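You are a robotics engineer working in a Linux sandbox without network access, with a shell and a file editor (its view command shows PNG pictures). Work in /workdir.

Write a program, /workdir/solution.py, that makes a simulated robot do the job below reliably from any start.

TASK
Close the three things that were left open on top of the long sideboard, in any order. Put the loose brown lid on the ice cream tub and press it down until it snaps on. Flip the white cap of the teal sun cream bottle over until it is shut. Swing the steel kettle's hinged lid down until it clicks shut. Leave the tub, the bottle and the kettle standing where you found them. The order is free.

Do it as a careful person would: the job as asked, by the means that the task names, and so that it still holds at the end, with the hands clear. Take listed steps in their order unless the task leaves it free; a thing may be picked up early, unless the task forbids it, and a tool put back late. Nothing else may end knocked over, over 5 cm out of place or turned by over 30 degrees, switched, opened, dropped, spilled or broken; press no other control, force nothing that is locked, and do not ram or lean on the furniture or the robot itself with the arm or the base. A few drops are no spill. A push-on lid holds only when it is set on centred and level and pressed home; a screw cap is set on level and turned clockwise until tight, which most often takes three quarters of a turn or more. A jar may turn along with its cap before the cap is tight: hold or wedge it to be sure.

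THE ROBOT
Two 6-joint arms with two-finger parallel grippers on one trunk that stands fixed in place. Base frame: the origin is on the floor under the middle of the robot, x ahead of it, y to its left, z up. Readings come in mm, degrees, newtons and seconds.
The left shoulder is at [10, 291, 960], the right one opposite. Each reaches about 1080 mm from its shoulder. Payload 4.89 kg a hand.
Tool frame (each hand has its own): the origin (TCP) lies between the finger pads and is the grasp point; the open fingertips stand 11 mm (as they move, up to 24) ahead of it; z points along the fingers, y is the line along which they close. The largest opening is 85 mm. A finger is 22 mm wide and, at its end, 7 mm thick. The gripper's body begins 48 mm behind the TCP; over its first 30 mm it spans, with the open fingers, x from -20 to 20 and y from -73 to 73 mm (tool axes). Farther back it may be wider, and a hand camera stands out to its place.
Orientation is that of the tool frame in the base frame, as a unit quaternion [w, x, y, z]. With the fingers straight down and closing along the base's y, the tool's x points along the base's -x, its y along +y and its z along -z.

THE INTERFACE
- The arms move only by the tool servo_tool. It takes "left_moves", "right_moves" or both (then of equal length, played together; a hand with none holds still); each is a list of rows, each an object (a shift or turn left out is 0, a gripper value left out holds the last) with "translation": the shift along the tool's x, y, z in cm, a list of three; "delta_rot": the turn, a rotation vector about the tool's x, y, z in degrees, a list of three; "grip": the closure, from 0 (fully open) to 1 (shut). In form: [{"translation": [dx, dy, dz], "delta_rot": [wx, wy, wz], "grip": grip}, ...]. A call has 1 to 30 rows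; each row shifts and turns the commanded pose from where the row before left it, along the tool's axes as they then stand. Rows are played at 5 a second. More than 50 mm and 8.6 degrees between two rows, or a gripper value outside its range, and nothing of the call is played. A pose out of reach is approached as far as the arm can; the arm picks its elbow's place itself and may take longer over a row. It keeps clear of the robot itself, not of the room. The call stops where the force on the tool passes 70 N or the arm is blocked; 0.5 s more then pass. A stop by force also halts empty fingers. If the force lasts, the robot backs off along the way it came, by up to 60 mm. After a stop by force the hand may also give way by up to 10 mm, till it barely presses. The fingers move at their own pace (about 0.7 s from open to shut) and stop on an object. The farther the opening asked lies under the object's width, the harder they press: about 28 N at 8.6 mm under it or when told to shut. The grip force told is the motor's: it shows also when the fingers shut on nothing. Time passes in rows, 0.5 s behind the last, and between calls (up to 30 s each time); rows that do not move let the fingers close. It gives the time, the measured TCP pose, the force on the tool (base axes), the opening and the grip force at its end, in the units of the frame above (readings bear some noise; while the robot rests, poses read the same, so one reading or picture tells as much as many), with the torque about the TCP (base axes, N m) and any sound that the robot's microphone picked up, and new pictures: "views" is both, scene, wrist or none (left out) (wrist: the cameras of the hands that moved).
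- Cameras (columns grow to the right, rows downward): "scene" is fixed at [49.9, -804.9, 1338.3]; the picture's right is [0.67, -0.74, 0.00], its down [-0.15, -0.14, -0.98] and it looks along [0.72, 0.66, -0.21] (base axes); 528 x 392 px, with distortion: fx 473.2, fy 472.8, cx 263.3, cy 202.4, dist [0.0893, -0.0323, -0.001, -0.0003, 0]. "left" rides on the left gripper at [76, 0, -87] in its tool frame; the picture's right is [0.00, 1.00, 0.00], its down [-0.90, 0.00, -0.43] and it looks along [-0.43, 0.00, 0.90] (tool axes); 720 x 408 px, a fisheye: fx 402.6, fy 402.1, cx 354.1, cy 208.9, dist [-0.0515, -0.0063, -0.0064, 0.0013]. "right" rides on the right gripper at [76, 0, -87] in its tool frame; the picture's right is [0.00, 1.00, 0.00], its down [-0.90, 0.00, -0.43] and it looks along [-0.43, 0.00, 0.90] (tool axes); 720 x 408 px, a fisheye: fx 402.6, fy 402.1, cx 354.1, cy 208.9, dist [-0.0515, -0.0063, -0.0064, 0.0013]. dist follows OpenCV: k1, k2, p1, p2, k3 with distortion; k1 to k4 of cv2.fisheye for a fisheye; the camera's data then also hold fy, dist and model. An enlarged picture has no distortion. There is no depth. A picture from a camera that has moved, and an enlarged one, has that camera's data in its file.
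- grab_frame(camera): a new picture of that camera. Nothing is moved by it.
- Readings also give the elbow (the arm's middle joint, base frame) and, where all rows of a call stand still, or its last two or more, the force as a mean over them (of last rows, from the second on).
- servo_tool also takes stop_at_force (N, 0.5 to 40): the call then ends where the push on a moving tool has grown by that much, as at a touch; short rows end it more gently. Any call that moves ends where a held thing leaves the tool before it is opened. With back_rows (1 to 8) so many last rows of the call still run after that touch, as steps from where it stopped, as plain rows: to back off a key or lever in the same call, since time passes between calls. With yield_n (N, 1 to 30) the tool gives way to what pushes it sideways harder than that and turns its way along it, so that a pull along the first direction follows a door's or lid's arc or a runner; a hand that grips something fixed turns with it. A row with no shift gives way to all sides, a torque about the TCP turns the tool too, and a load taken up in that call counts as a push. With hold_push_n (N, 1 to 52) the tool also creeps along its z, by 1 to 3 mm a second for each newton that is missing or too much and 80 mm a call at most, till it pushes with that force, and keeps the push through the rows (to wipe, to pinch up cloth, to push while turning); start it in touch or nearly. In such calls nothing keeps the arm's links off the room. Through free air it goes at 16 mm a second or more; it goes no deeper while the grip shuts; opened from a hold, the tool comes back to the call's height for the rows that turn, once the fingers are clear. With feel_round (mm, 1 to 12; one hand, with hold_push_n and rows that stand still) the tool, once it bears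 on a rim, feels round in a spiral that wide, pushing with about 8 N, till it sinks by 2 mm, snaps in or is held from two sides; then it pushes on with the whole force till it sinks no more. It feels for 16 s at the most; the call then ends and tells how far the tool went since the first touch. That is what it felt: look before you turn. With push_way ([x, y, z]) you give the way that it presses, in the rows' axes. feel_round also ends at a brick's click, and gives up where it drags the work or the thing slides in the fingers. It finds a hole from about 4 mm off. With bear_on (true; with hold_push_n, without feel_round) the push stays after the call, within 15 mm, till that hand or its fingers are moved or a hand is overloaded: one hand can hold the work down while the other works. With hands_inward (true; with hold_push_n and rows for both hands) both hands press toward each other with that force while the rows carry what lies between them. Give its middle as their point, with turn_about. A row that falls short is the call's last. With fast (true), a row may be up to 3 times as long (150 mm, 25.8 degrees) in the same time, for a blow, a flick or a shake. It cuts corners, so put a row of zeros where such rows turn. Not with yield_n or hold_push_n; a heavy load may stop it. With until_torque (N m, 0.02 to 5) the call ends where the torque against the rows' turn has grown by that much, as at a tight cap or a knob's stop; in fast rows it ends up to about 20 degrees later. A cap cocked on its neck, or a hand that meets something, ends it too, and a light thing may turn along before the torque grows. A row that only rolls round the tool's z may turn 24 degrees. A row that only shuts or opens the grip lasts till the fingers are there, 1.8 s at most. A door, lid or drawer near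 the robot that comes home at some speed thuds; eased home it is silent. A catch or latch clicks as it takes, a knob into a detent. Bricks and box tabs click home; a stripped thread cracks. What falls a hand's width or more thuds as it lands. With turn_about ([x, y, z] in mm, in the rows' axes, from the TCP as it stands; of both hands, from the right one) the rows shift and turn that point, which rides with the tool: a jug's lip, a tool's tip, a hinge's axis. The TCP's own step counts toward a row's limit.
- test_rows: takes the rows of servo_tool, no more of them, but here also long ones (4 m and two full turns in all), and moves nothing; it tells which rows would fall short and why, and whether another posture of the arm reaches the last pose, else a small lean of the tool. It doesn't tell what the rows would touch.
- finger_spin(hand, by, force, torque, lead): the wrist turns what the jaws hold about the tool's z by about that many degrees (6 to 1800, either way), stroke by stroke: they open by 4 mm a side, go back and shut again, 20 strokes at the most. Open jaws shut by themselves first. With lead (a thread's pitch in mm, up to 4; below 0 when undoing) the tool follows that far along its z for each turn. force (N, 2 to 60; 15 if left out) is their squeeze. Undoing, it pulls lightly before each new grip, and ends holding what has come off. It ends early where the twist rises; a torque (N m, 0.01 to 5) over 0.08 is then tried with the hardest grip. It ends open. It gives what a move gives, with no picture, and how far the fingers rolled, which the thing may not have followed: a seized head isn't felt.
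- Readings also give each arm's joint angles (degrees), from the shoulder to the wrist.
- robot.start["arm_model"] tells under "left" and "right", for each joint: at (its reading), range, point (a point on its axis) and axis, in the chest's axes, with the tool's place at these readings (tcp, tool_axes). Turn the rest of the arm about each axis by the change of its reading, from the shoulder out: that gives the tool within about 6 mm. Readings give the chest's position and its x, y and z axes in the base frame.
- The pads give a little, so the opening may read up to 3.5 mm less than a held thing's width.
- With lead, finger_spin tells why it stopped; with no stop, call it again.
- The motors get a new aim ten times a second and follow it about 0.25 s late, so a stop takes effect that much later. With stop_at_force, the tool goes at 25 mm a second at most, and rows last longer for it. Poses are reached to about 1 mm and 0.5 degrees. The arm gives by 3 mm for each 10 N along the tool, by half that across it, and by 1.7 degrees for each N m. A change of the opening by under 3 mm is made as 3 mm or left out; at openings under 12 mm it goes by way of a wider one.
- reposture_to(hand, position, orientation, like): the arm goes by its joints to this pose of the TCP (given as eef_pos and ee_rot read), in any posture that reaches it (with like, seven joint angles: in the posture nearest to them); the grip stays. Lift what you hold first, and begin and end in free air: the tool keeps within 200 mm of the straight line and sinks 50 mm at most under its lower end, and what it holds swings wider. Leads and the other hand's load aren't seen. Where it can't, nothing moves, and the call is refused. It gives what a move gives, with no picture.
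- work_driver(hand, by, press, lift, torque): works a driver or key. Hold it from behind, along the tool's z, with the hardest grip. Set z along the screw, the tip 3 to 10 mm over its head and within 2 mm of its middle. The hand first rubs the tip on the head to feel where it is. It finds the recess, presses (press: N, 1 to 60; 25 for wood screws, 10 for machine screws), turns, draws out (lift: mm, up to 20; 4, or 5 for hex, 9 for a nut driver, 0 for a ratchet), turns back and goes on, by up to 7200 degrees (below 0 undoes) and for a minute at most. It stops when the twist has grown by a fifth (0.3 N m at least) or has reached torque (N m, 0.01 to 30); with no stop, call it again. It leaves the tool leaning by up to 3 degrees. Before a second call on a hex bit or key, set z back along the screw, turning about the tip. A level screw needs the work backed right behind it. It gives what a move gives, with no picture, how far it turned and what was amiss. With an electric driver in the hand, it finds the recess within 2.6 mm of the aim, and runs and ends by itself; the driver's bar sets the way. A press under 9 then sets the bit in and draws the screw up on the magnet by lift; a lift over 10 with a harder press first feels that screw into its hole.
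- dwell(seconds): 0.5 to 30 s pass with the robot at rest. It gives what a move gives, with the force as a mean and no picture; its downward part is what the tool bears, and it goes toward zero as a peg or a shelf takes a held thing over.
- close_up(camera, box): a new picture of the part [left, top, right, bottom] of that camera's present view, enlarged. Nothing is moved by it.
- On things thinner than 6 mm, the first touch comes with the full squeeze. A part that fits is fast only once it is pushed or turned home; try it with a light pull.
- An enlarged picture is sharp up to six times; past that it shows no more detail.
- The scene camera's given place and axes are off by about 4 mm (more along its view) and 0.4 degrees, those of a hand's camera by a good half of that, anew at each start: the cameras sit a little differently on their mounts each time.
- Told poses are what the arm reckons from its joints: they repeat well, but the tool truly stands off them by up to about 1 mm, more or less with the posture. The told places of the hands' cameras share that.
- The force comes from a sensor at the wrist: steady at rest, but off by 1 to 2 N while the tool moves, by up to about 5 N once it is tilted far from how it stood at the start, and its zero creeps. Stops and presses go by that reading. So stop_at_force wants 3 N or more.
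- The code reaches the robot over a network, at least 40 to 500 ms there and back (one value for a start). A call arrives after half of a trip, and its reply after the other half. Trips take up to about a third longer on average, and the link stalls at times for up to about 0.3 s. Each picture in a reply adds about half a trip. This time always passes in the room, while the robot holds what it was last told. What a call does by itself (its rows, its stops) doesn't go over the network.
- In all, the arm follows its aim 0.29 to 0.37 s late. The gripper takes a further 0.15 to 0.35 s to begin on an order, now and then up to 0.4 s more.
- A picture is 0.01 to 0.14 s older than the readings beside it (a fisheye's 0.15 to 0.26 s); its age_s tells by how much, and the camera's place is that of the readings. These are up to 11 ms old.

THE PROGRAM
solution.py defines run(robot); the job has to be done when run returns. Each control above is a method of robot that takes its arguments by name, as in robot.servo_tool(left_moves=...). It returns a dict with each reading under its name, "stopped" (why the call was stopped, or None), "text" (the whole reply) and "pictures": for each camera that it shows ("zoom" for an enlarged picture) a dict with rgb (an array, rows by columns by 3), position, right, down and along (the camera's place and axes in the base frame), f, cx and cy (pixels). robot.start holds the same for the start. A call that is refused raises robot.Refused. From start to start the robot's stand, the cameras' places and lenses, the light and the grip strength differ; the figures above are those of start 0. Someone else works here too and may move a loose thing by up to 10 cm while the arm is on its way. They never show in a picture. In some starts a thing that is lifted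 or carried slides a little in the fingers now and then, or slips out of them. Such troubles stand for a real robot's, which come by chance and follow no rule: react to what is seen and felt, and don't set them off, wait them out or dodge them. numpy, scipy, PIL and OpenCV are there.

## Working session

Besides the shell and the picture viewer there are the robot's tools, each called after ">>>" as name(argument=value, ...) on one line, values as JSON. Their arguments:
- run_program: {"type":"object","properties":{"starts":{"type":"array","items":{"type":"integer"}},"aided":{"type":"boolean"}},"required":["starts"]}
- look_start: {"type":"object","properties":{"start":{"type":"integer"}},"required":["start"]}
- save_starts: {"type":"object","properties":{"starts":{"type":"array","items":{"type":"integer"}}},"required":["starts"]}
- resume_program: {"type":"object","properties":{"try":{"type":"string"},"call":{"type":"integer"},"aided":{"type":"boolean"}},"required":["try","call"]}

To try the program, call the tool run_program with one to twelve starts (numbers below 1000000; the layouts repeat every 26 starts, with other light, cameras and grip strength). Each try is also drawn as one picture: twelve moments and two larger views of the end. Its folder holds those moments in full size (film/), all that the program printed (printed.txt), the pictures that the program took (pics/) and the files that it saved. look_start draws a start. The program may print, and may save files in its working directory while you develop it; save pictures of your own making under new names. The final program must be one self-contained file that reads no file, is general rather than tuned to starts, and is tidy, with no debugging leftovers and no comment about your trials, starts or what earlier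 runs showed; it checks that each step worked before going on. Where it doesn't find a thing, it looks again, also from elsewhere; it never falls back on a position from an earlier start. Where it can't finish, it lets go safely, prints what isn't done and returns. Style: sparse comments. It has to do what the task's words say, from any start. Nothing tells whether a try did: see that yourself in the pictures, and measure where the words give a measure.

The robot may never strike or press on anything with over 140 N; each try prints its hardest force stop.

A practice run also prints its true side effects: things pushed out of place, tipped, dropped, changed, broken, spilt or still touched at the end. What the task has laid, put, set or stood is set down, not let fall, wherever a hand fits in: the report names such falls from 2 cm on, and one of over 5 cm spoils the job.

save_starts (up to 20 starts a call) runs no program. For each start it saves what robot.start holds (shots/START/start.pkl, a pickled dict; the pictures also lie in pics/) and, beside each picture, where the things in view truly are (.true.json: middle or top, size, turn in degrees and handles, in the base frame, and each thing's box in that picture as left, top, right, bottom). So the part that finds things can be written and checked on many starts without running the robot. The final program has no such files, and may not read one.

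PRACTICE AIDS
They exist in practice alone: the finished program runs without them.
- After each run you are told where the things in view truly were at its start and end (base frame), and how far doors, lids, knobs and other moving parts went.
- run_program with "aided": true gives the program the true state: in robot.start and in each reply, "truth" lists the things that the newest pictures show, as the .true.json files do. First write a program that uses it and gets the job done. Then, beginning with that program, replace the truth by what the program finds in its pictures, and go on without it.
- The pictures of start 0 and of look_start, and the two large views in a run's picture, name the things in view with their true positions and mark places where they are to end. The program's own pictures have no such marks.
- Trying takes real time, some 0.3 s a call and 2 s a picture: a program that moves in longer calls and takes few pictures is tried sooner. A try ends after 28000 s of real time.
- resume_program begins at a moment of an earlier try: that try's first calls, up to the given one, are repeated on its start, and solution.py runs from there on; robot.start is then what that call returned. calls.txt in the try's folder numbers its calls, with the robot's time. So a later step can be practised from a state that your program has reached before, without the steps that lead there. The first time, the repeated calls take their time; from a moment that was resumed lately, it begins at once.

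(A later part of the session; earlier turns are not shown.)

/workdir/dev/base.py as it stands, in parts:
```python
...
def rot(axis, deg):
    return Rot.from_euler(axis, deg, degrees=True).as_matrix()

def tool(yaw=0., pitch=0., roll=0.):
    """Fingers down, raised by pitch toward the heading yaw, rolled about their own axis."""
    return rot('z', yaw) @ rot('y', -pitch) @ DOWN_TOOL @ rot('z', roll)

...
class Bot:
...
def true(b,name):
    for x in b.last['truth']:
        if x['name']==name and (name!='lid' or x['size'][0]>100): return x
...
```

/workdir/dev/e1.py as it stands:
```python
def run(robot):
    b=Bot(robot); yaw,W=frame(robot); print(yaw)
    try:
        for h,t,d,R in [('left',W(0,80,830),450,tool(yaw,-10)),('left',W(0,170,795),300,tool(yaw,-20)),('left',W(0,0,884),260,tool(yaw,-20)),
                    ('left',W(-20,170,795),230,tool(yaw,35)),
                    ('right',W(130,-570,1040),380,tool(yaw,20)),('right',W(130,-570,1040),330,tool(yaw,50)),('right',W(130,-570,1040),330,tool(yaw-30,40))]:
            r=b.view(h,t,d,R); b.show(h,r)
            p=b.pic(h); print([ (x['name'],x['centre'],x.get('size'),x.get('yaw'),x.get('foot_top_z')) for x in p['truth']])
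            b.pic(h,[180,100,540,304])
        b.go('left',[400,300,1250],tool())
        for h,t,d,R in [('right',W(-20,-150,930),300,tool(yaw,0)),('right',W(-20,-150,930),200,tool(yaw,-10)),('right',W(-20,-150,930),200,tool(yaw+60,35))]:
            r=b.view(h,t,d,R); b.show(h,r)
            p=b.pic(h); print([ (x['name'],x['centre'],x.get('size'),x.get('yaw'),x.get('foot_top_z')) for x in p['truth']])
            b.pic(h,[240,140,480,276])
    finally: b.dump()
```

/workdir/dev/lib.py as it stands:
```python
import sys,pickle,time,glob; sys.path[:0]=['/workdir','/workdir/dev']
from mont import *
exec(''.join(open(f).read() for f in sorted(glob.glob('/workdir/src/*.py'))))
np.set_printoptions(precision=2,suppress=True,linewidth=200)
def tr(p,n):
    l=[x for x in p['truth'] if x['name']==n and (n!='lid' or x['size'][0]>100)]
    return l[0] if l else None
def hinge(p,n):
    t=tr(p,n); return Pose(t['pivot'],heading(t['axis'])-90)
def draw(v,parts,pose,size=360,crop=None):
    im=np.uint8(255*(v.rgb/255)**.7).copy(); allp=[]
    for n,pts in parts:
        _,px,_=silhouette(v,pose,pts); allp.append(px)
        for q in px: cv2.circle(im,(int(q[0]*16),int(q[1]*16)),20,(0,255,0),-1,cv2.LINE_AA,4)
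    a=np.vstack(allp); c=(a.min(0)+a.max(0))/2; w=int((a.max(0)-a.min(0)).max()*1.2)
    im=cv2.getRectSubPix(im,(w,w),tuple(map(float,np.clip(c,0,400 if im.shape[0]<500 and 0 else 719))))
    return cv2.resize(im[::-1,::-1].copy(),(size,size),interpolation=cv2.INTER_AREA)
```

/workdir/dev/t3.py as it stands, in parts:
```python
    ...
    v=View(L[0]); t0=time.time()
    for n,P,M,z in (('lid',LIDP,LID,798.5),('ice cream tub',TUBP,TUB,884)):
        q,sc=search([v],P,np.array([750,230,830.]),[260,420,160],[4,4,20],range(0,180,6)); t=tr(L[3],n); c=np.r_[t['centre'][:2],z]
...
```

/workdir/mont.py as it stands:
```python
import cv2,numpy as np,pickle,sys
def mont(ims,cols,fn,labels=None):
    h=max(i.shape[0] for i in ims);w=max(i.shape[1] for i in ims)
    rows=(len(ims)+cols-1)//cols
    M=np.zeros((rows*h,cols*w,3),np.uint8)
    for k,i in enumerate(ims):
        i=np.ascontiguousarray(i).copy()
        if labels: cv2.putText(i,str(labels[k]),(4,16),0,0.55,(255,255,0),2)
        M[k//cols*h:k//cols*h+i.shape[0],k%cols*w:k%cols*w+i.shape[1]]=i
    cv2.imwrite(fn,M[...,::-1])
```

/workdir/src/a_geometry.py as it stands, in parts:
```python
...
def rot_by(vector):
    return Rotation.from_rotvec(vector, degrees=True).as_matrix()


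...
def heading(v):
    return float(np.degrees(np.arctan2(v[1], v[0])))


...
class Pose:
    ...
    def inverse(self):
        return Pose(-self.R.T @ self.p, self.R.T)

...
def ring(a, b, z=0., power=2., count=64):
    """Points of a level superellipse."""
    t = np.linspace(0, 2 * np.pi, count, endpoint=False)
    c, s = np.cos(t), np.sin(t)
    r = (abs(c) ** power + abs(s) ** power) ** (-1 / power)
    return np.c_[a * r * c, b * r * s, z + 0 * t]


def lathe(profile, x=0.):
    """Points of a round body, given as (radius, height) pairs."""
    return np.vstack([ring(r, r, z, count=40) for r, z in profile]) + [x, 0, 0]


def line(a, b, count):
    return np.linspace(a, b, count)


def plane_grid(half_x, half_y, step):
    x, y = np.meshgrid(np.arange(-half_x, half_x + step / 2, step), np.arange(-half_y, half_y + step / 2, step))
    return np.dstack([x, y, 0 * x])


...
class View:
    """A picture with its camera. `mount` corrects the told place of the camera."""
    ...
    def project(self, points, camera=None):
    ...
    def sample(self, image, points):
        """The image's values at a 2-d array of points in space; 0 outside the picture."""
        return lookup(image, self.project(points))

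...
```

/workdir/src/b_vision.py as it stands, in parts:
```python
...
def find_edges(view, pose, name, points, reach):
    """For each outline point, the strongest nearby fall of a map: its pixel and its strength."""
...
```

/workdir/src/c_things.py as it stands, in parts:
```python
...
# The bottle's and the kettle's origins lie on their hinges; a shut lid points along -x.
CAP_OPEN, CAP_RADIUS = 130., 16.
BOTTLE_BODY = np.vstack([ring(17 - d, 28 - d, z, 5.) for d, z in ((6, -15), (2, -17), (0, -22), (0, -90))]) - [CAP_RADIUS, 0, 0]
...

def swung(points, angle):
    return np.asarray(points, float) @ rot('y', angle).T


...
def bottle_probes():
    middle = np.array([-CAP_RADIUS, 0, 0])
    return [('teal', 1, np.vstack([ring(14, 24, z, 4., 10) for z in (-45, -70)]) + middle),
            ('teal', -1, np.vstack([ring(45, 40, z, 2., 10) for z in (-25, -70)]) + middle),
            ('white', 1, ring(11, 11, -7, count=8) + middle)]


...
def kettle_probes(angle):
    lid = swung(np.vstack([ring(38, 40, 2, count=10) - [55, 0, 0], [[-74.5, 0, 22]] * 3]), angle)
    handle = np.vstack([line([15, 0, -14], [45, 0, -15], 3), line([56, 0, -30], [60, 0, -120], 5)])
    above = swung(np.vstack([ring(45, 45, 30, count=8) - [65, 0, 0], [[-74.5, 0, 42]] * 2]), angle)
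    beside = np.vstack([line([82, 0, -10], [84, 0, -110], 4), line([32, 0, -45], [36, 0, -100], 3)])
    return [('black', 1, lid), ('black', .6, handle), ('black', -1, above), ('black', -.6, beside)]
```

View /workdir/v/a.png

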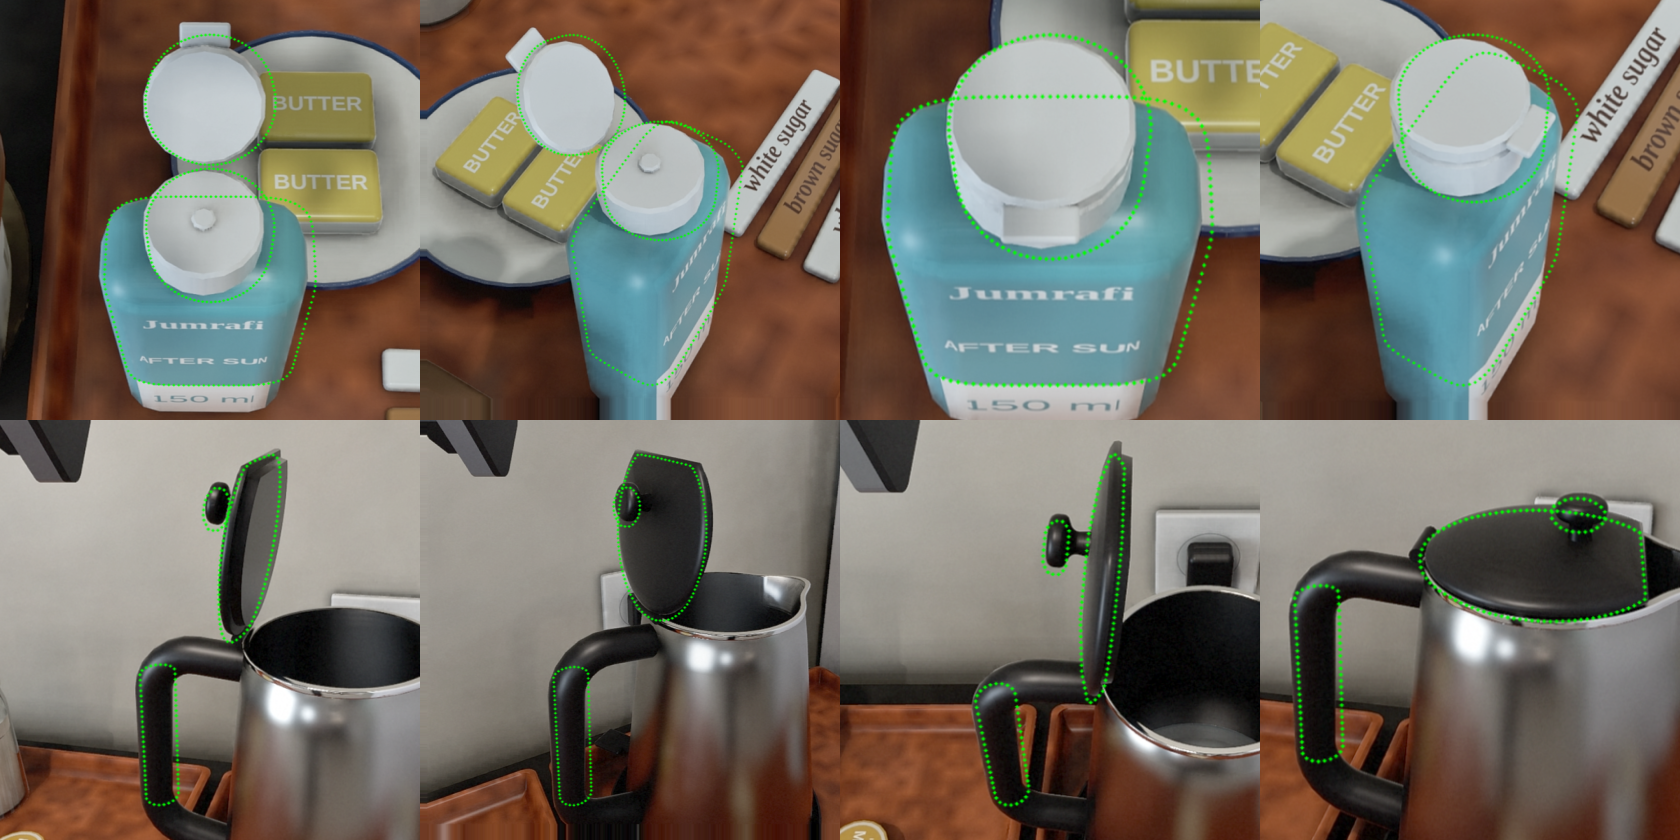

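```bash
cd /workdir && cat > dev/t7.py <<'EOF'
exec(open('dev/lib.py').read())
from scipy.optimize import least_squares
def bottle(x,ang):
    a,b,zt,d1,rc,zc0,zc1,rp,zp0,zp1,xp=x
    body=np.vstack([ring(a-d,b-d,z,5.) for d,z in ((d1,zt),(d1/3,zt-2),(0,zt-7),(0,-90))])-[15.5,0,0]
    collar=lathe([(rc,zc0),(rc,zc1)],-15.5)
    cap=swung(lathe([(rp,zp0),(rp,zp1)],xp),ang)
    return [('cyanness',body),('paleness',collar),('paleness',cap)] if ang>10 else [('cyanness',body),('paleness',np.vstack([collar,cap]))]
def kettle(x,ang):
    r0,z0,r1,z1,z2,z3,z4,xc,cut,rk,zk0,zk1,xk,rg,xg0,xg1,zg=x
    lid=np.maximum(lathe([(r0,z0),(r1,z1),(r1,z2),(45,z3),(20,z4)],xc),[cut,-np.inf,-np.inf])
    knob=lathe([(rk-3,zk0),(rk,zk0+2.5),(rk,zk1-3),(rk-4,zk1)],xk)
    grip=np.vstack([lathe([(rg,zg)],xg0),lathe([(rg,-125)],xg1)])
    return [('darkness',swung(lid,ang)),('darkness',swung(knob,ang)),('darkness',grip)]
def solve(model,x0,tags,name):
    D=[]
    for i,s in enumerate((0,1,2,3,16,19)):
        L=pickle.load(open(f'runs/010_start{s}/log.pkl','rb'))
        for p in L:
            if p['tag'] in tags and tr(p,name) and not (s==0 and p['tag']=='capshut'): D.append((i,View(p),hinge(p,name),tr(p,name)['now']))
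    x0=np.array(x0,float); n=len(x0); X=np.r_[x0,np.zeros(36)]
    for reach in (6,4,3,2,2,1.5):
        E=[]
        for i,v,T,ang in D:
            m=X[n+6*i:n+6*i+6]; v.camera=v.told@Pose(m[:3],rot_by(m[3:]))
            for j,(nm,pts) in enumerate(model(X[:n],ang)):
                _,found,px,nr,st=find_edges(v,T,nm,pts,reach); k=st>.2
                E.append((i,v,T,ang,j,px[k],nr[k],st[k]))
        def f(X):
            out=[]; cache={}
            for i,v,T,ang,j,px,nr,st in E:
                if ang not in cache: cache[ang]=model(X[:n],ang)
                m=X[n+6*i:n+6*i+6]; q=v.project(T(cache[ang][j][1]),v.told@Pose(m[:3],rot_by(m[3:])))
                out.append(((q@nr.T).max(0)-(px*nr).sum(1))*st if len(px) else [])
            r=np.concatenate(out); c=reach/6
            return np.r_[np.sign(r)*c*np.sqrt(np.log1p((r/c)**2)),(X[:n]-x0)*.3,(X[n:].reshape(-1,6)/[2,2,3,.25,.25,.25]).ravel()*.7]
        X=least_squares(f,X,max_nfev=6).x
        print(reach,X[:n])
    print(X[n:].reshape(-1,6))
    ims=[]
    for i,v,T,ang in D:
        if i==2: ims.append(draw(v,model(X[:n],ang),T,360))
    return ims
ims=solve(bottle,[17,28,-15,6,15,-3,-15,15,-1.5,3.5,-15.5],('cap','capshut'),'flip cap')
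ims+=solve(kettle,[53,-6,58,0,2,6,9,-59,-107,12,18,28,-76,11,56,60,-30],('kettle','kettleshut'),'kettle lid')
mont(ims,4,'v/a.png')
EOF
time python3 dev/t7.py
```

```text
6 [ 16.38  26.6  -15.09   6.19  14.72  -2.61 -13.13  14.75  -0.66   2.89 -14.95]
4 [ 16.44  26.78 -15.46   6.27  14.77  -2.53 -13.27  14.84  -0.45   2.86 -14.86]
3 [ 16.44  26.82 -15.9    5.77  14.79  -2.55 -13.21  14.84  -0.43   2.86 -14.88]
2 [ 16.43  26.83 -16.17   5.41  14.73  -2.43 -13.27  14.85  -0.37   2.87 -14.9 ]
2 [ 16.43  26.83 -16.17   5.41  14.72  -2.43 -13.26  14.85  -0.36   2.86 -14.89]
1.5 [ 16.44  26.86 -16.24   5.34  14.71  -2.38 -13.23  14.85  -0.38   2.91 -14.93]
[[-0.89 -2.41  4.52 -0.12  0.02 -0.02]
 [-1.98 -1.57  1.61  0.19 -0.03  0.11]
 [-1.2   0.04  3.34 -0.08 -0.13 -0.32]
 [-1.37 -0.85  2.06 -0.16  0.28  0.27]
 [ 1.16 -0.2   7.04 -0.22  0.02  0.02]
 [ 2.26 -0.94 -1.16 -0.42  0.03 -0.13]]
6 [  52.89   -6.63   58.04   -1.22    2.14    5.69    8.39  -61.   -102.97   11.57   18.41   27.51  -74.53    9.51   57.61   65.33  -27.64]
4 [  52.82   -6.7    57.76   -2.93    2.14    6.07    8.48  -61.21 -103.16   11.7    18.13   27.67  -74.54    9.8    56.77   66.59  -26.89]
3 [  52.27   -6.83   57.72   -3.4     2.1     6.18    8.46  -61.3  -103.24   11.71   18.11   27.64  -74.58    9.99   56.1    66.72  -26.46]
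2 [  52.15   -6.81   57.76   -3.43    2.09    6.29    8.53  -61.35 -103.3    11.69   18.08   27.69  -74.59   10.08   56.04   66.54  -26.71]
2 [  52.27   -6.78   57.75   -3.49    2.11    6.35    8.54  -61.38 -103.32   11.67   18.01   27.7   -74.58   10.09   56.04   66.45  -26.48]
1.5 [  52.27   -6.76   57.9    -3.37    2.04    6.45    8.6   -61.38 -103.39   11.66   17.95   27.74  -74.62   10.03   56.15   66.31  -26.65]
[[-1.32  0.35 -2.74 -0.05  0.11  0.11]
 [-1.44 -2.15  0.93 -0.08  0.35 -0.12]
 [-0.83 -2.7   2.59  0.03  0.3   0.02]
 [-2.29  1.16  0.36 -0.18  0.06  0.12]
 [-3.68  1.36  3.83 -0.24  0.14 -0.16]
 [ 0.04  1.85 -2.31 -0.    0.12  0.21]]
real	0m14.031s
user	0m18.465s
sys	0m1.015s
```

View /workdir/v/a.png

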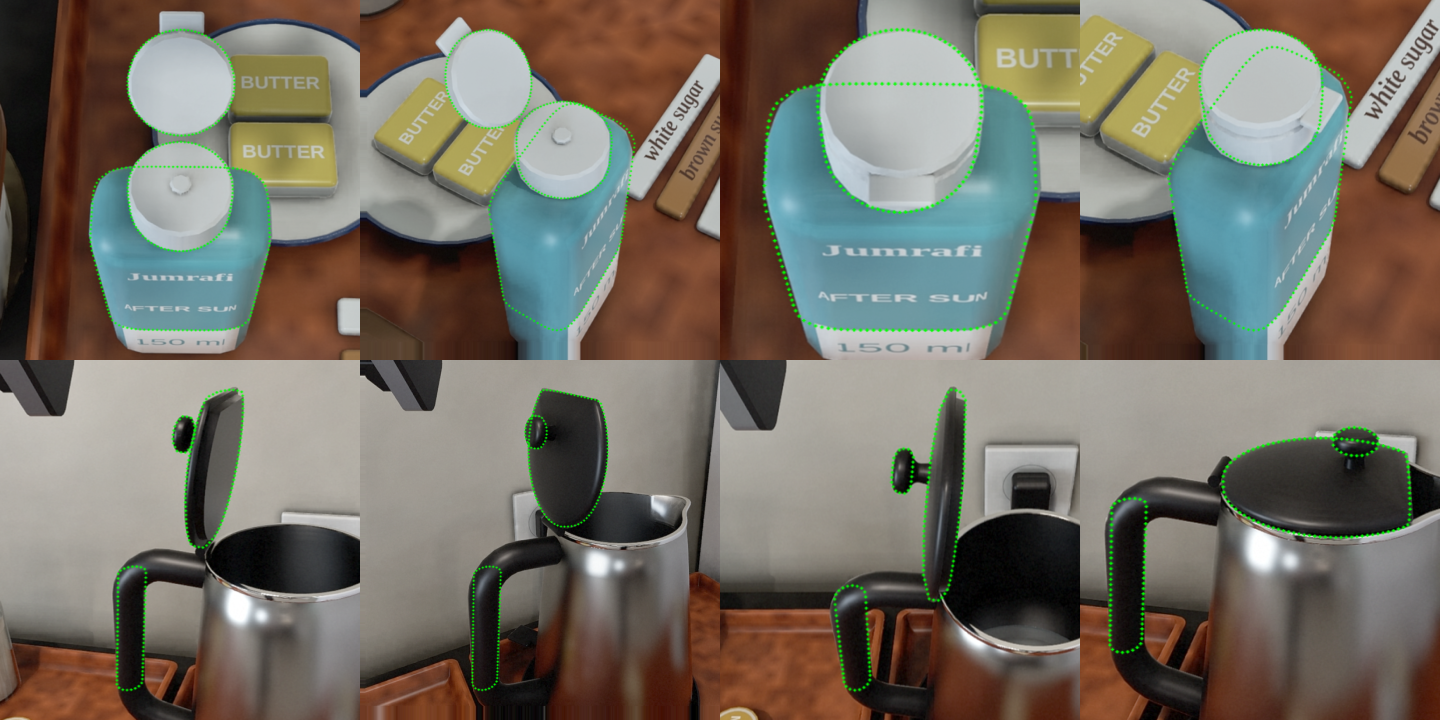

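```bash
cd /workdir && python3 - <<'EOF'
s=open('src/c_things.py').read()
a=s.index('CAP_OPEN, CAP_RADIUS'); b=s.index('\n\ndef swung')
s=s[:a]+'''CAP_OPEN, CAP_RADIUS = 130., 15.
BOTTLE_MIDDLE = np.array([-15.5, 0., 0.])
BOTTLE_BODY = np.vstack([ring(16.6 - d, 27.1 - d, z, 5.)
                         for d, z in ((5.4, -16.3), (1.8, -18.3), (0, -23.3), (0, -90))]) + BOTTLE_MIDDLE
BOTTLE_COLLAR = lathe([(CAP_RADIUS, -2.4), (CAP_RADIUS, -13.3)]) + BOTTLE_MIDDLE
CAP = lathe([(CAP_RADIUS, -.4), (CAP_RADIUS, 2.9)], -CAP_RADIUS)
KETTLE_OPEN = 82.
KETTLE_LID = np.maximum(lathe([(52.3, -6.8), (57.9, -3.4), (57.9, 2), (45, 6.5), (20, 8.6)], -61.4),
                        [-103.4, -np.inf, -np.inf])
KETTLE_KNOB = lathe([(8.7, 18), (11.7, 20.5), (11.7, 24.7), (7.7, 27.7)], -74.6)
KETTLE_GRIP = np.vstack([lathe([(10, -27)], 56.2), lathe([(10, -125)], 66.3)])
'''+s[b:]
s=s.replace("    middle = np.array([-CAP_RADIUS, 0, 0])\n","").replace("+ middle)","+ BOTTLE_MIDDLE)")
s=s.replace("line([56, 0, -30], [60, 0, -120], 5)","line([56, 0, -30], [66, 0, -120], 5)").replace("line([82, 0, -10], [84, 0, -110], 4)","line([80, 0, -10], [90, 0, -110], 4)").replace("line([32, 0, -45], [36, 0, -100], 3)","line([30, 0, -45], [36, 0, -100], 3)").replace("- [55, 0, 0]","- [58, 0, 0]")
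open('src/c_things.py','w').write(s)
EOF
python3 dev/t5.py
```

```text
0 bottle 1.61 [1.88 2.07 4.  ] 7 [ 0.63 -0.44  0.93] -0.1 [0.66 0.92 0.84] 0.1 other [0.67 0.94 0.14] 
0 kettle 1.41 [ 0.  0. -7.] 7 [ 0.55  0.32 -1.22] -0.1 [0.61 0.63 0.25] 0.2
1 bottle 1.61 [1.9  1.77 0.  ] -6 [0.65 0.48 0.11] -0.2 [0.68 0.89 0.78] 0.1 other [0.71 0.92 0.14] 
1 kettle 1.43 [-10.  -5.   3.] 4 [ 2.11 -0.32  1.65] -0.4 [0.59 0.59 0.28] 0.2
2 bottle 1.66 [  5.03  -1.63 -16.  ] -19 other [0.66 0.95 0.13] [0.58 0.11 0.45] -0.6 [0.65 0.95 0.82] 0.2 
2 kettle 1.48 [-5.  0. -2.] 1 [ 0.19 -1.08  3.38] -0.2 [0.65 0.55 0.28] 0.2
3 bottle 1.56 [ 1.92  1.61 -4.  ] -6 [-0.4   0.96 -0.02] -0.4 [0.67 0.89 0.83] 0.1 other [0.65 0.94 0.12] 
3 kettle 1.39 [-5.  0. -7.] 4 [-0.19  1.94 -2.07] -0.0 [0.63 0.67 0.25] 0.2
16 bottle 1.66 [-2.08  2.39  0.  ] 6 [0.22 0.17 0.48] -0.2 [0.64 0.92 0.84] 0.1 other [0.63 0.93 0.11] 
16 kettle 1.42 [-10.   0.   3.] 6 [ 1.26  3.02 -1.89] 0.4 [0.35 0.46 0.21] 0.2
19 bottle 1.59 [-2.06  1.43  0.  ] -5 [-0.13 -0.73 -1.78] -0.2 [0.62 0.95 0.82] 0.1 other [0.61 0.96 0.12] 
19 kettle 1.47 [-5. -5. -2.] 5 [-0.55 -1.   -2.86] -0.0 [0.61 0.55 0.24] 0.1
```

```bash
cd /workdir && cat > dev/t8.py <<'EOF'
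exec(open('dev/lib.py').read())
ims=[]
for s in (0,16):
    L=pickle.load(open(f'runs/010_start{s}/log.pkl','rb'))
    for p in L:
        if p['tag'] in('survey','ksurvey'): ims.append(np.array(p['rgb'])[::-1,::-1].copy())
mont(ims,2,'v/a.png')
S=pickle.load(open('shots/24/start.pkl','rb'))
print({k:(v if k not in('pictures','text') else '') for k,v in S.items()})
EOF
python3 dev/t8.py
```

```text
{'stopped': None, 'text': '', 'clock': 0.0, 'left_eef_pos': [369.3, 117.8, 1312.6], 'left_ee_rot': [0.0, 0.0, 1.0, 0.0], 'left_force': [0.0, 0.0, 0.0], 'left_torque': [0.0, 0.0, 0.0], 'left_opening': 85.3, 'left_gripper_force': 0.1, 'left_joint angles': [26.3, -5.6, 0.0, 69.6, 64.0, 90.0, 26.3], 'left_elbow': [20.0, 432.1, 1383.0], 'right_eef_pos': [431.9, -196.0, 1249.2], 'right_ee_rot': [0.0, 0.0, 1.0, 0.0], 'right_force': [0.0, 0.0, 0.0], 'right_torque': [0.0, 0.0, 0.0], 'right_opening': 85.3, 'right_gripper_force': 0.1, 'right_joint angles': [13.1, -8.5, 0.0, 82.1, 73.6, 90.0, 13.1], 'right_elbow': [-2.9, -427.2, 1380.0], 'chest position': [-0.1, 0.0, 959.9], 'chest axes': [[1.0, -0.0001, 0.0], [0.0001, 1.0, 0.0], [0.0, 0.0, 1.0]], 'pictures': '', 'arm_model': {'left': {'at': [26.27, -5.56, 0.0, 69.58, 63.99, 90.0, 26.26], 'range': [[-170.0, 170.0], [-95.0, 112.0], [0.0, 0.0], [2.0, 164.0], [-66.0, 273.0], [-170.0, 170.0], [-175.0, 175.0]], 'point': [[60.0, 420.0, 0.0], [-1.1, 296.2, 0.0], [-1.1, 296.2, 0.0], [20.0, 431.9, 423.0], [336.0, 276.0, 594.7], [279.8, 162.1, 594.7], [369.4, 117.9, 494.7]], 'axis': [[0.0, 0.0, -1.0], [0.4426, 0.8967, 0.0], [0.0, 0.0, 0.0], [0.4426, 0.8967, 0.0], [-0.4426, -0.8967, 0.0], [0.8967, -0.4426, -0.0005], [0.0005, -0.0002, 1.0]], 'slides': [False, False, False, False, False, False, False], 'tcp': [369.3, 117.9, 352.6], 'tool_axes': [[-1.0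, 0.0001, 0.0005], [0.0001, 1.0, 0.0002], [-0.0005, 0.0002, -1.0]]}, 'right': {'at': [13.09, -8.52, 0.0, 82.08, 73.55, 90.0, 13.1], 'range': [[-170.0, 170.0], [-95.0, 112.0], [0.0, 0.0], [2.0, 164.0], [-66.0, 273.0], [-170.0, 170.0], [-175.0, 175.0]], 'point': [[60.0, -420.0, 0.0], [28.8, -285.6, 0.0], [28.8, -285.6, 0.0], [-2.9, -427.4, 420.3], [363.3, -342.3, 531.2], [334.5, -218.6, 531.2], [431.9, -196.0, 431.2]], 'axis': [[0.0, 0.0, 1.0], [-0.2264, 0.974, 0.0], [0.0, 0.0, 0.0], [-0.2264, 0.974, 0.0], [0.2264, -0.974, 0.0], [-0.974, -0.2264, 0.0002], [-0.0002, -0.0001, -1.0]], 'slides': [False, False, False, False, False, False, False], 'tcp': [431.9, -196.0, 289.2], 'tool_axes': [[-1.0, 0.0002, 0.0002], [0.0002, 1.0, -0.0001], [-0.0002, -0.0001, -1.0]]}}}
```

View /workdir/v/a.png

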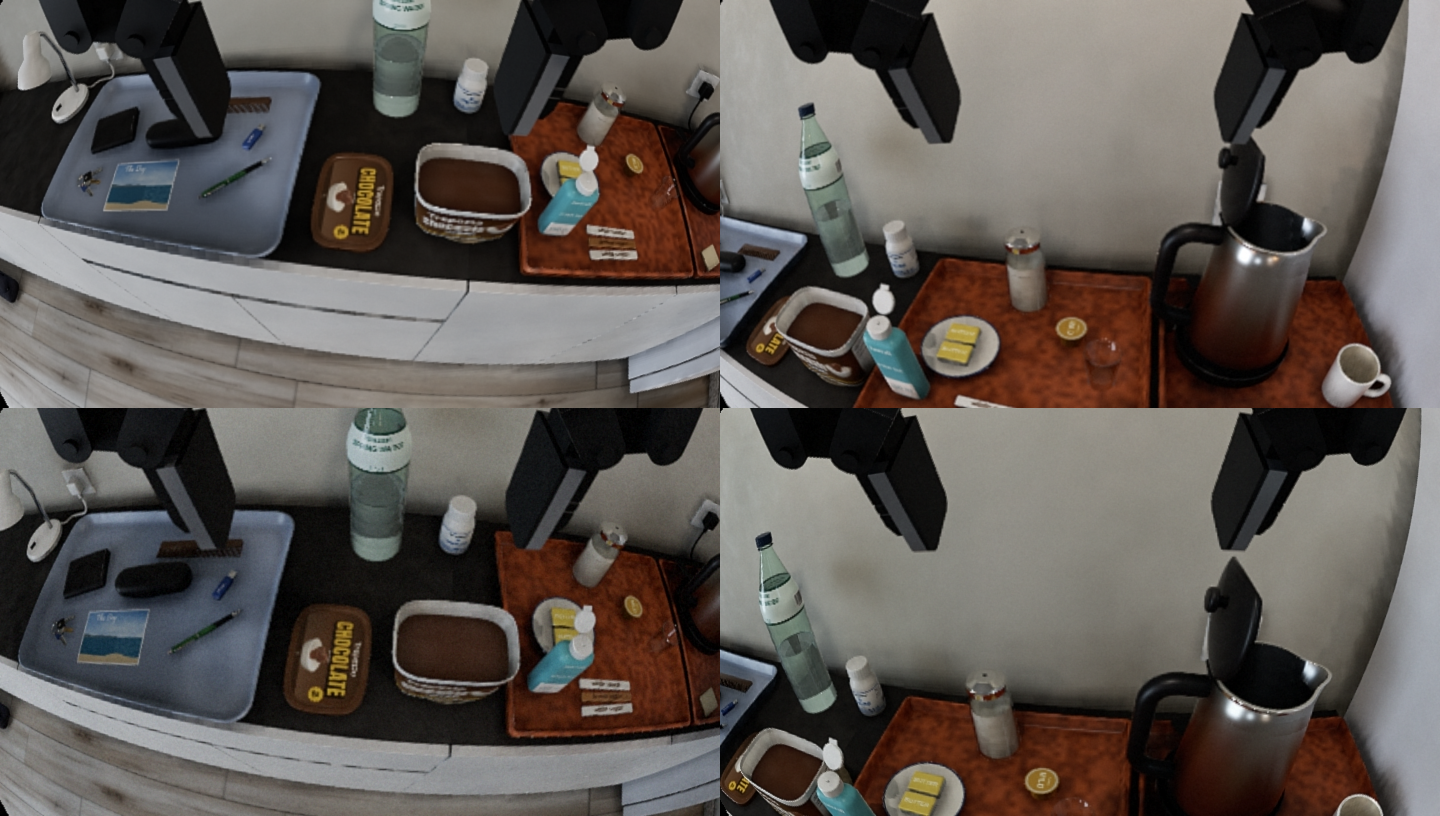

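```bash
cd /workdir && cat > dev/t9.py <<'EOF'
exec(open('dev/lib.py').read())
import json
names={}
for s in range(26):
    T={}
    for f in glob.glob(f'shots/{s}/**/*.true.json',recursive=True):
        d=json.load(open(f)); d=d if isinstance(d,list) else d.get('things',d)
        for x in d:
            if x['name']=='lid' and x['size'][0]<100: continue
            T[x['name']]=x
    if 'kettle lid' not in T or 'ice cream tub' not in T: print(s,'missing'); continue
    tub=np.array(T['ice cream tub']['centre']); k=np.array(T['kettle lid']['pivot'])
    yaw=heading(k-tub)-heading([130,-528]); F=Pose(tub*FLAT,yaw)
    print(s,tub[:2],round(yaw,1),end=' | ')
    for n,x in T.items(): names.setdefault(n,(F.inverse(x['centre']).round(),x.get('size'),x.get('foot_top_z')))
print()
for n,x in names.items(): print(n,*x)
L=pickle.load(open(f'runs/010_start0/log.pkl','rb')); p=L[1]; v=View(p)
tub=np.array(tr(L[0],'ice cream tub')['centre']); k=np.array(tr(p,'kettle lid')['pivot']); F=Pose(tub*FLAT,heading(k-tub)-heading([130,-528]))
g=plane_grid(300,650,1.25)+[100,-250,790]
a=np.uint8(v.sample(v.rgb,F(g))).transpose(1,0,2)[::-1,::-1].copy()
for vv in range(-900,401,100): cv2.putText(a,'|%d'%vv,(int((400-vv)/1.25)-2,12),0,.4,(0,255,0))
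mont([a],1,'v/a.png')
EOF
python3 dev/t9.py
```

```text
0 [791.  83.] -6.9 | 1 [697. 270.] 6.2 | 2 [706. 224.] -0.8 | 3 [747. 264.] 5.8 | 4 [764.  87.] -6.7 | 5 [734. 247.] 2.8 | 6 [772. 163.] -1.4 | 7 [714. 176.] 0.0 | 8 [735. 218.] 0.5 | 9 [761. 216.] 1.8 | 10 [756. 180.] -1.0 | 11 [714. 163.] -3.6 | 12 [759. 189.] 1.1 | 13 [743. 148.] -3.1 | 14 [725. 157.] -5.5 | 15 [755. 231.] 4.2 | 16 [711. 116.] -5.8 | 17 [713. 165.] -4.2 | 18 [723. 250.] 5.9 | 19 [687. 294.] 5.3 | 20 [692. 248.] 5.5 | 21 [743. 238.] 0.2 | 22 [745. 164.] -5.6 | 23 [732. 217.] 0.9 | 24 [737. 196.] -0.3 | 25 [729. 293.] 5.0 | 
ice cream tub [  0.   0. 839.] [163.0, 112.0, 89.0] [795.0, 884.0]
flip cap [   6. -150.  948.] None None
kettle lid [ 129. -537. 1069.] None None
tea bag [ -61. -550.  801.] None None
shot glass [  50. -400.  830.] [48.0, 48.0, 65.0] [797.0, 862.0]
sun cream bottle [ -20. -150.  866.] [56.0, 34.0, 138.0] [797.0, 935.0]
```

View /workdir/v/a.png

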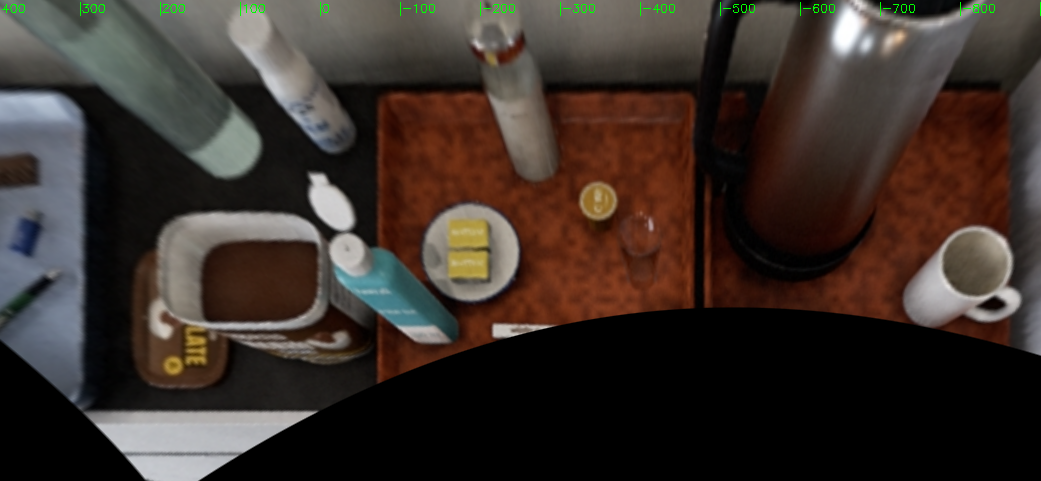

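```bash
cd /workdir && cat dev/base.py > solution.py && cat >> solution.py <<'EOF'
def run(robot):
    b=Bot(robot)
    for p,R in (([700,100,1000],tool()),([830,-100,1000],tool()),([830,-100,1000],rot('x',-25)@tool(0,10)),([430,-190,1250],tool())):
        rows=b.rows('left',[(p,R)],step=2000,turn=180)
        r=robot.test_rows(left_moves=rows); print(r)
    r=robot.servo_tool(left_moves=[{'grip':.5}]); print(r['text'],list(r))
    r=robot.dwell(seconds=.5); print(list(r))
    r=robot.close_up(camera='left',box=[300,100,500,300]); print({k:(v if k!='rgb' else v.shape) for k,v in r['pictures']['zoom'].items()})
    r=robot.close_up(camera='left',box=[0,0,100,100]); print({k:(v if k!='rgb' else v.shape) for k,v in r['pictures']['zoom'].items()})
EOF
```

```text
(no output)
```

>>> run_program(starts=[24], aided=true)

```text
start 24: the program ran to its end; ended at 5 s after 8 calls; force stops 0; side effects: none; picture: runs/012_start24/film.png
truly, at the start (base frame, mm): ice cream tub middle [737.0, 196.0, 839.0], turned -90.0 degrees; flip cap middle [742.0, 46.0, 948.0], turned to 130.0 degrees (shut 0.0, open 130.0); kettle lid middle [863.0, -342.0, 1069.0], turned to 81.8 degrees (shut 0.0, open 82.0)
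truly, at the end (base frame, mm): ice cream tub middle [737.0, 196.0, 839.0], turned -90.0 degrees; flip cap middle [742.0, 46.0, 948.0], turned to 130.0 degrees (shut 0.0, open 130.0); kettle lid middle [863.0, -342.0, 1069.0], turned to 81.8 degrees (shut 0.0, open 82.0)
truly, parts that move: flip cap turns from 0 (shut) to 130 (open) degrees: 130 at the start, 130 to 130 on the way, 130 at the end; kettle lid turns from 0 (shut) to 82 (open) degrees: 81.8 at the start, 81.8 to 81.8 on the way, 81.8 at the end
, 1.0, 0.0], 'pivot': [731.0, 46.0, 937.0], 'now': 130.0, 'shut_open': [0.0, 130.0]}, {'name': 'kettle lid', 'centre': [863.0, -342.0, 1069.0], 'handles': [[864.0, -321.0, 1089.0]], 'moves': 'turns', 'axis': [-1.0, 0.01, 0.0], 'pivot': [864.0, -333.0, 1012.0], 'now': 81.8, 'shut_open': [0.0, 82.0]}], 'pictures': {}}
clock: 2.6
left_eef_pos: [369.3, 117.8, 1312.5]
left_ee_rot: [0.0, 0.0, 1.0, 0.0]
left_force: [0.1, 0.0, 0.1]
left_mean force: [-0.01, -0.06, 0.0]
left_torque: [0.0, 0.01, 0.01]
left_opening: 42.5
left_gripper_force: 0.1
left_joint angles: [26.3, -5.6, 0.0, 69.6, 64.0, 90.0, 26.3]
left_elbow: [20.0, 432.1, 1383.0]
right_eef_pos: [431.9, -196.0, 1249.2]
right_ee_rot: [0.0, 0.0, 1.0, 0.0]
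right_force: [-0.2, -0.1, 0.4]
right_mean force: [-0.09, 0.07, 0.17]
right_torque: [0.02, -0.03, 0.0]
right_opening: 85.3
right_gripper_force: 0.0
right_joint angles: [13.1, -8.5, 0.0, 82.1, 73.6, 90.0, 13.1]
right_elbow: [-2.9, -427.2, 1380.0]
left joints allow a turn about the tool's z of: [200.0, -140.0]
chest position: [-0.1, 0.0, 959.9]
chest axes: [[1.0, 0.0, 0.0], [0.0, 1.0, 0.0], [0.0, 0.0, 1.0]] ['stopped', 'text', 'clock', 'left_eef_pos', 'left_ee_rot', 'left_force', 'left_mean force', 'left_torque', 'left_opening', 'left_gripper_force', 'left_joint angles', 'left_elbow', 'right_eef_pos', 'right_ee_rot', 'right_force', 'right_mean force', 'right_torque', 'right_opening', 'right_gripper_force', 'right_joint angles', 'right_elbow', "left joints allow a turn about the tool's z of", 'chest position', 'chest axes', 'truth', 'pictures']
['stopped', 'text', 'clock', 'left_eef_pos', 'left_ee_rot', 'left_force', 'left_mean force', 'left_torque', 'left_opening', 'left_gripper_force', 'left_joint angles', 'left_elbow', 'right_eef_pos', 'right_ee_rot', 'right_force', 'right_mean force', 'right_torque', 'right_opening', 'right_gripper_force', 'right_joint angles', 'right_elbow', 'chest position', 'chest axes', 'truth', 'pictures']
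{'position': array([ 294.1,  117.8, 1400.2]), 'right': array([8.e-04, 1.e+00, 5.e-04]), 'down': array([ 9.027e-01, -8.000e-04,  4.303e-01]), 'along': array([ 4.303e-01,  2.000e-04, -9.027e-01]), 'f': 1336.3, 'cx': 189.4, 'cy': 393.9, 'age_s': 0.245, 'rgb': (720, 720, 3)}
{'position': array([ 294.1,  117.8, 1400.2]), 'right': array([8.e-04, 1.e+00, 5.e-04]), 'down': array([ 9.027e-01, -8.000e-04,  4.303e-01]), 'along': array([ 4.303e-01,  1.000e-04, -9.027e-01]), 'f': 745.7, 'cx': 1304.9, 'cy': 870.8, 'age_s': 0.247, 'rgb': (720, 720, 3)}
```

```bash
cd /workdir && head -4 runs/012_start24/printed.txt | sed "s/'truth'.*//" | cut -c1-900
```

```text
{'stopped': None, 'text': 'every row is in reach', 'every row is in reach': '', 
{'stopped': None, 'text': 'left hand would fall short: row 1 (row 1: joint 3 at its end (1 is at the shoulder); short by 76.0 mm and 0.0 degrees; no clear posture reaches the last pose from here; it does with the tool turned by [0.0, -30.0, 0.0] degrees about the base axes)', 'left hand would fall short': 'row 1 (row 1: joint 3 at its end (1 is at the shoulder); short by 76.0 mm and 0.0 degrees; no clear posture reaches the last pose from here; it does with the tool turned by [0.0, -30.0, 0.0] degrees about the base axes)', 
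{'stopped': None, 'text': 'every row is in reach', 'every row is in reach': '', 
{'stopped': None, 'text': 'left hand would fall short: row 1 (row 1: the arm would meet the other arm; short by 77.0 mm and 0.0 degrees; no clear posture reaches the last pose from here; it does with the tool turned by [-30.0, 0.0, 0.0] degrees about the base axes)', 'left hand would fall short': 'row 1 (row 1: the arm would meet the other arm; short by 77.0 mm and 0.0 degrees; no clear posture reaches the last pose from here; it does with the tool turned by [-30.0, 0.0, 0.0] degrees about the base axes)', 
```

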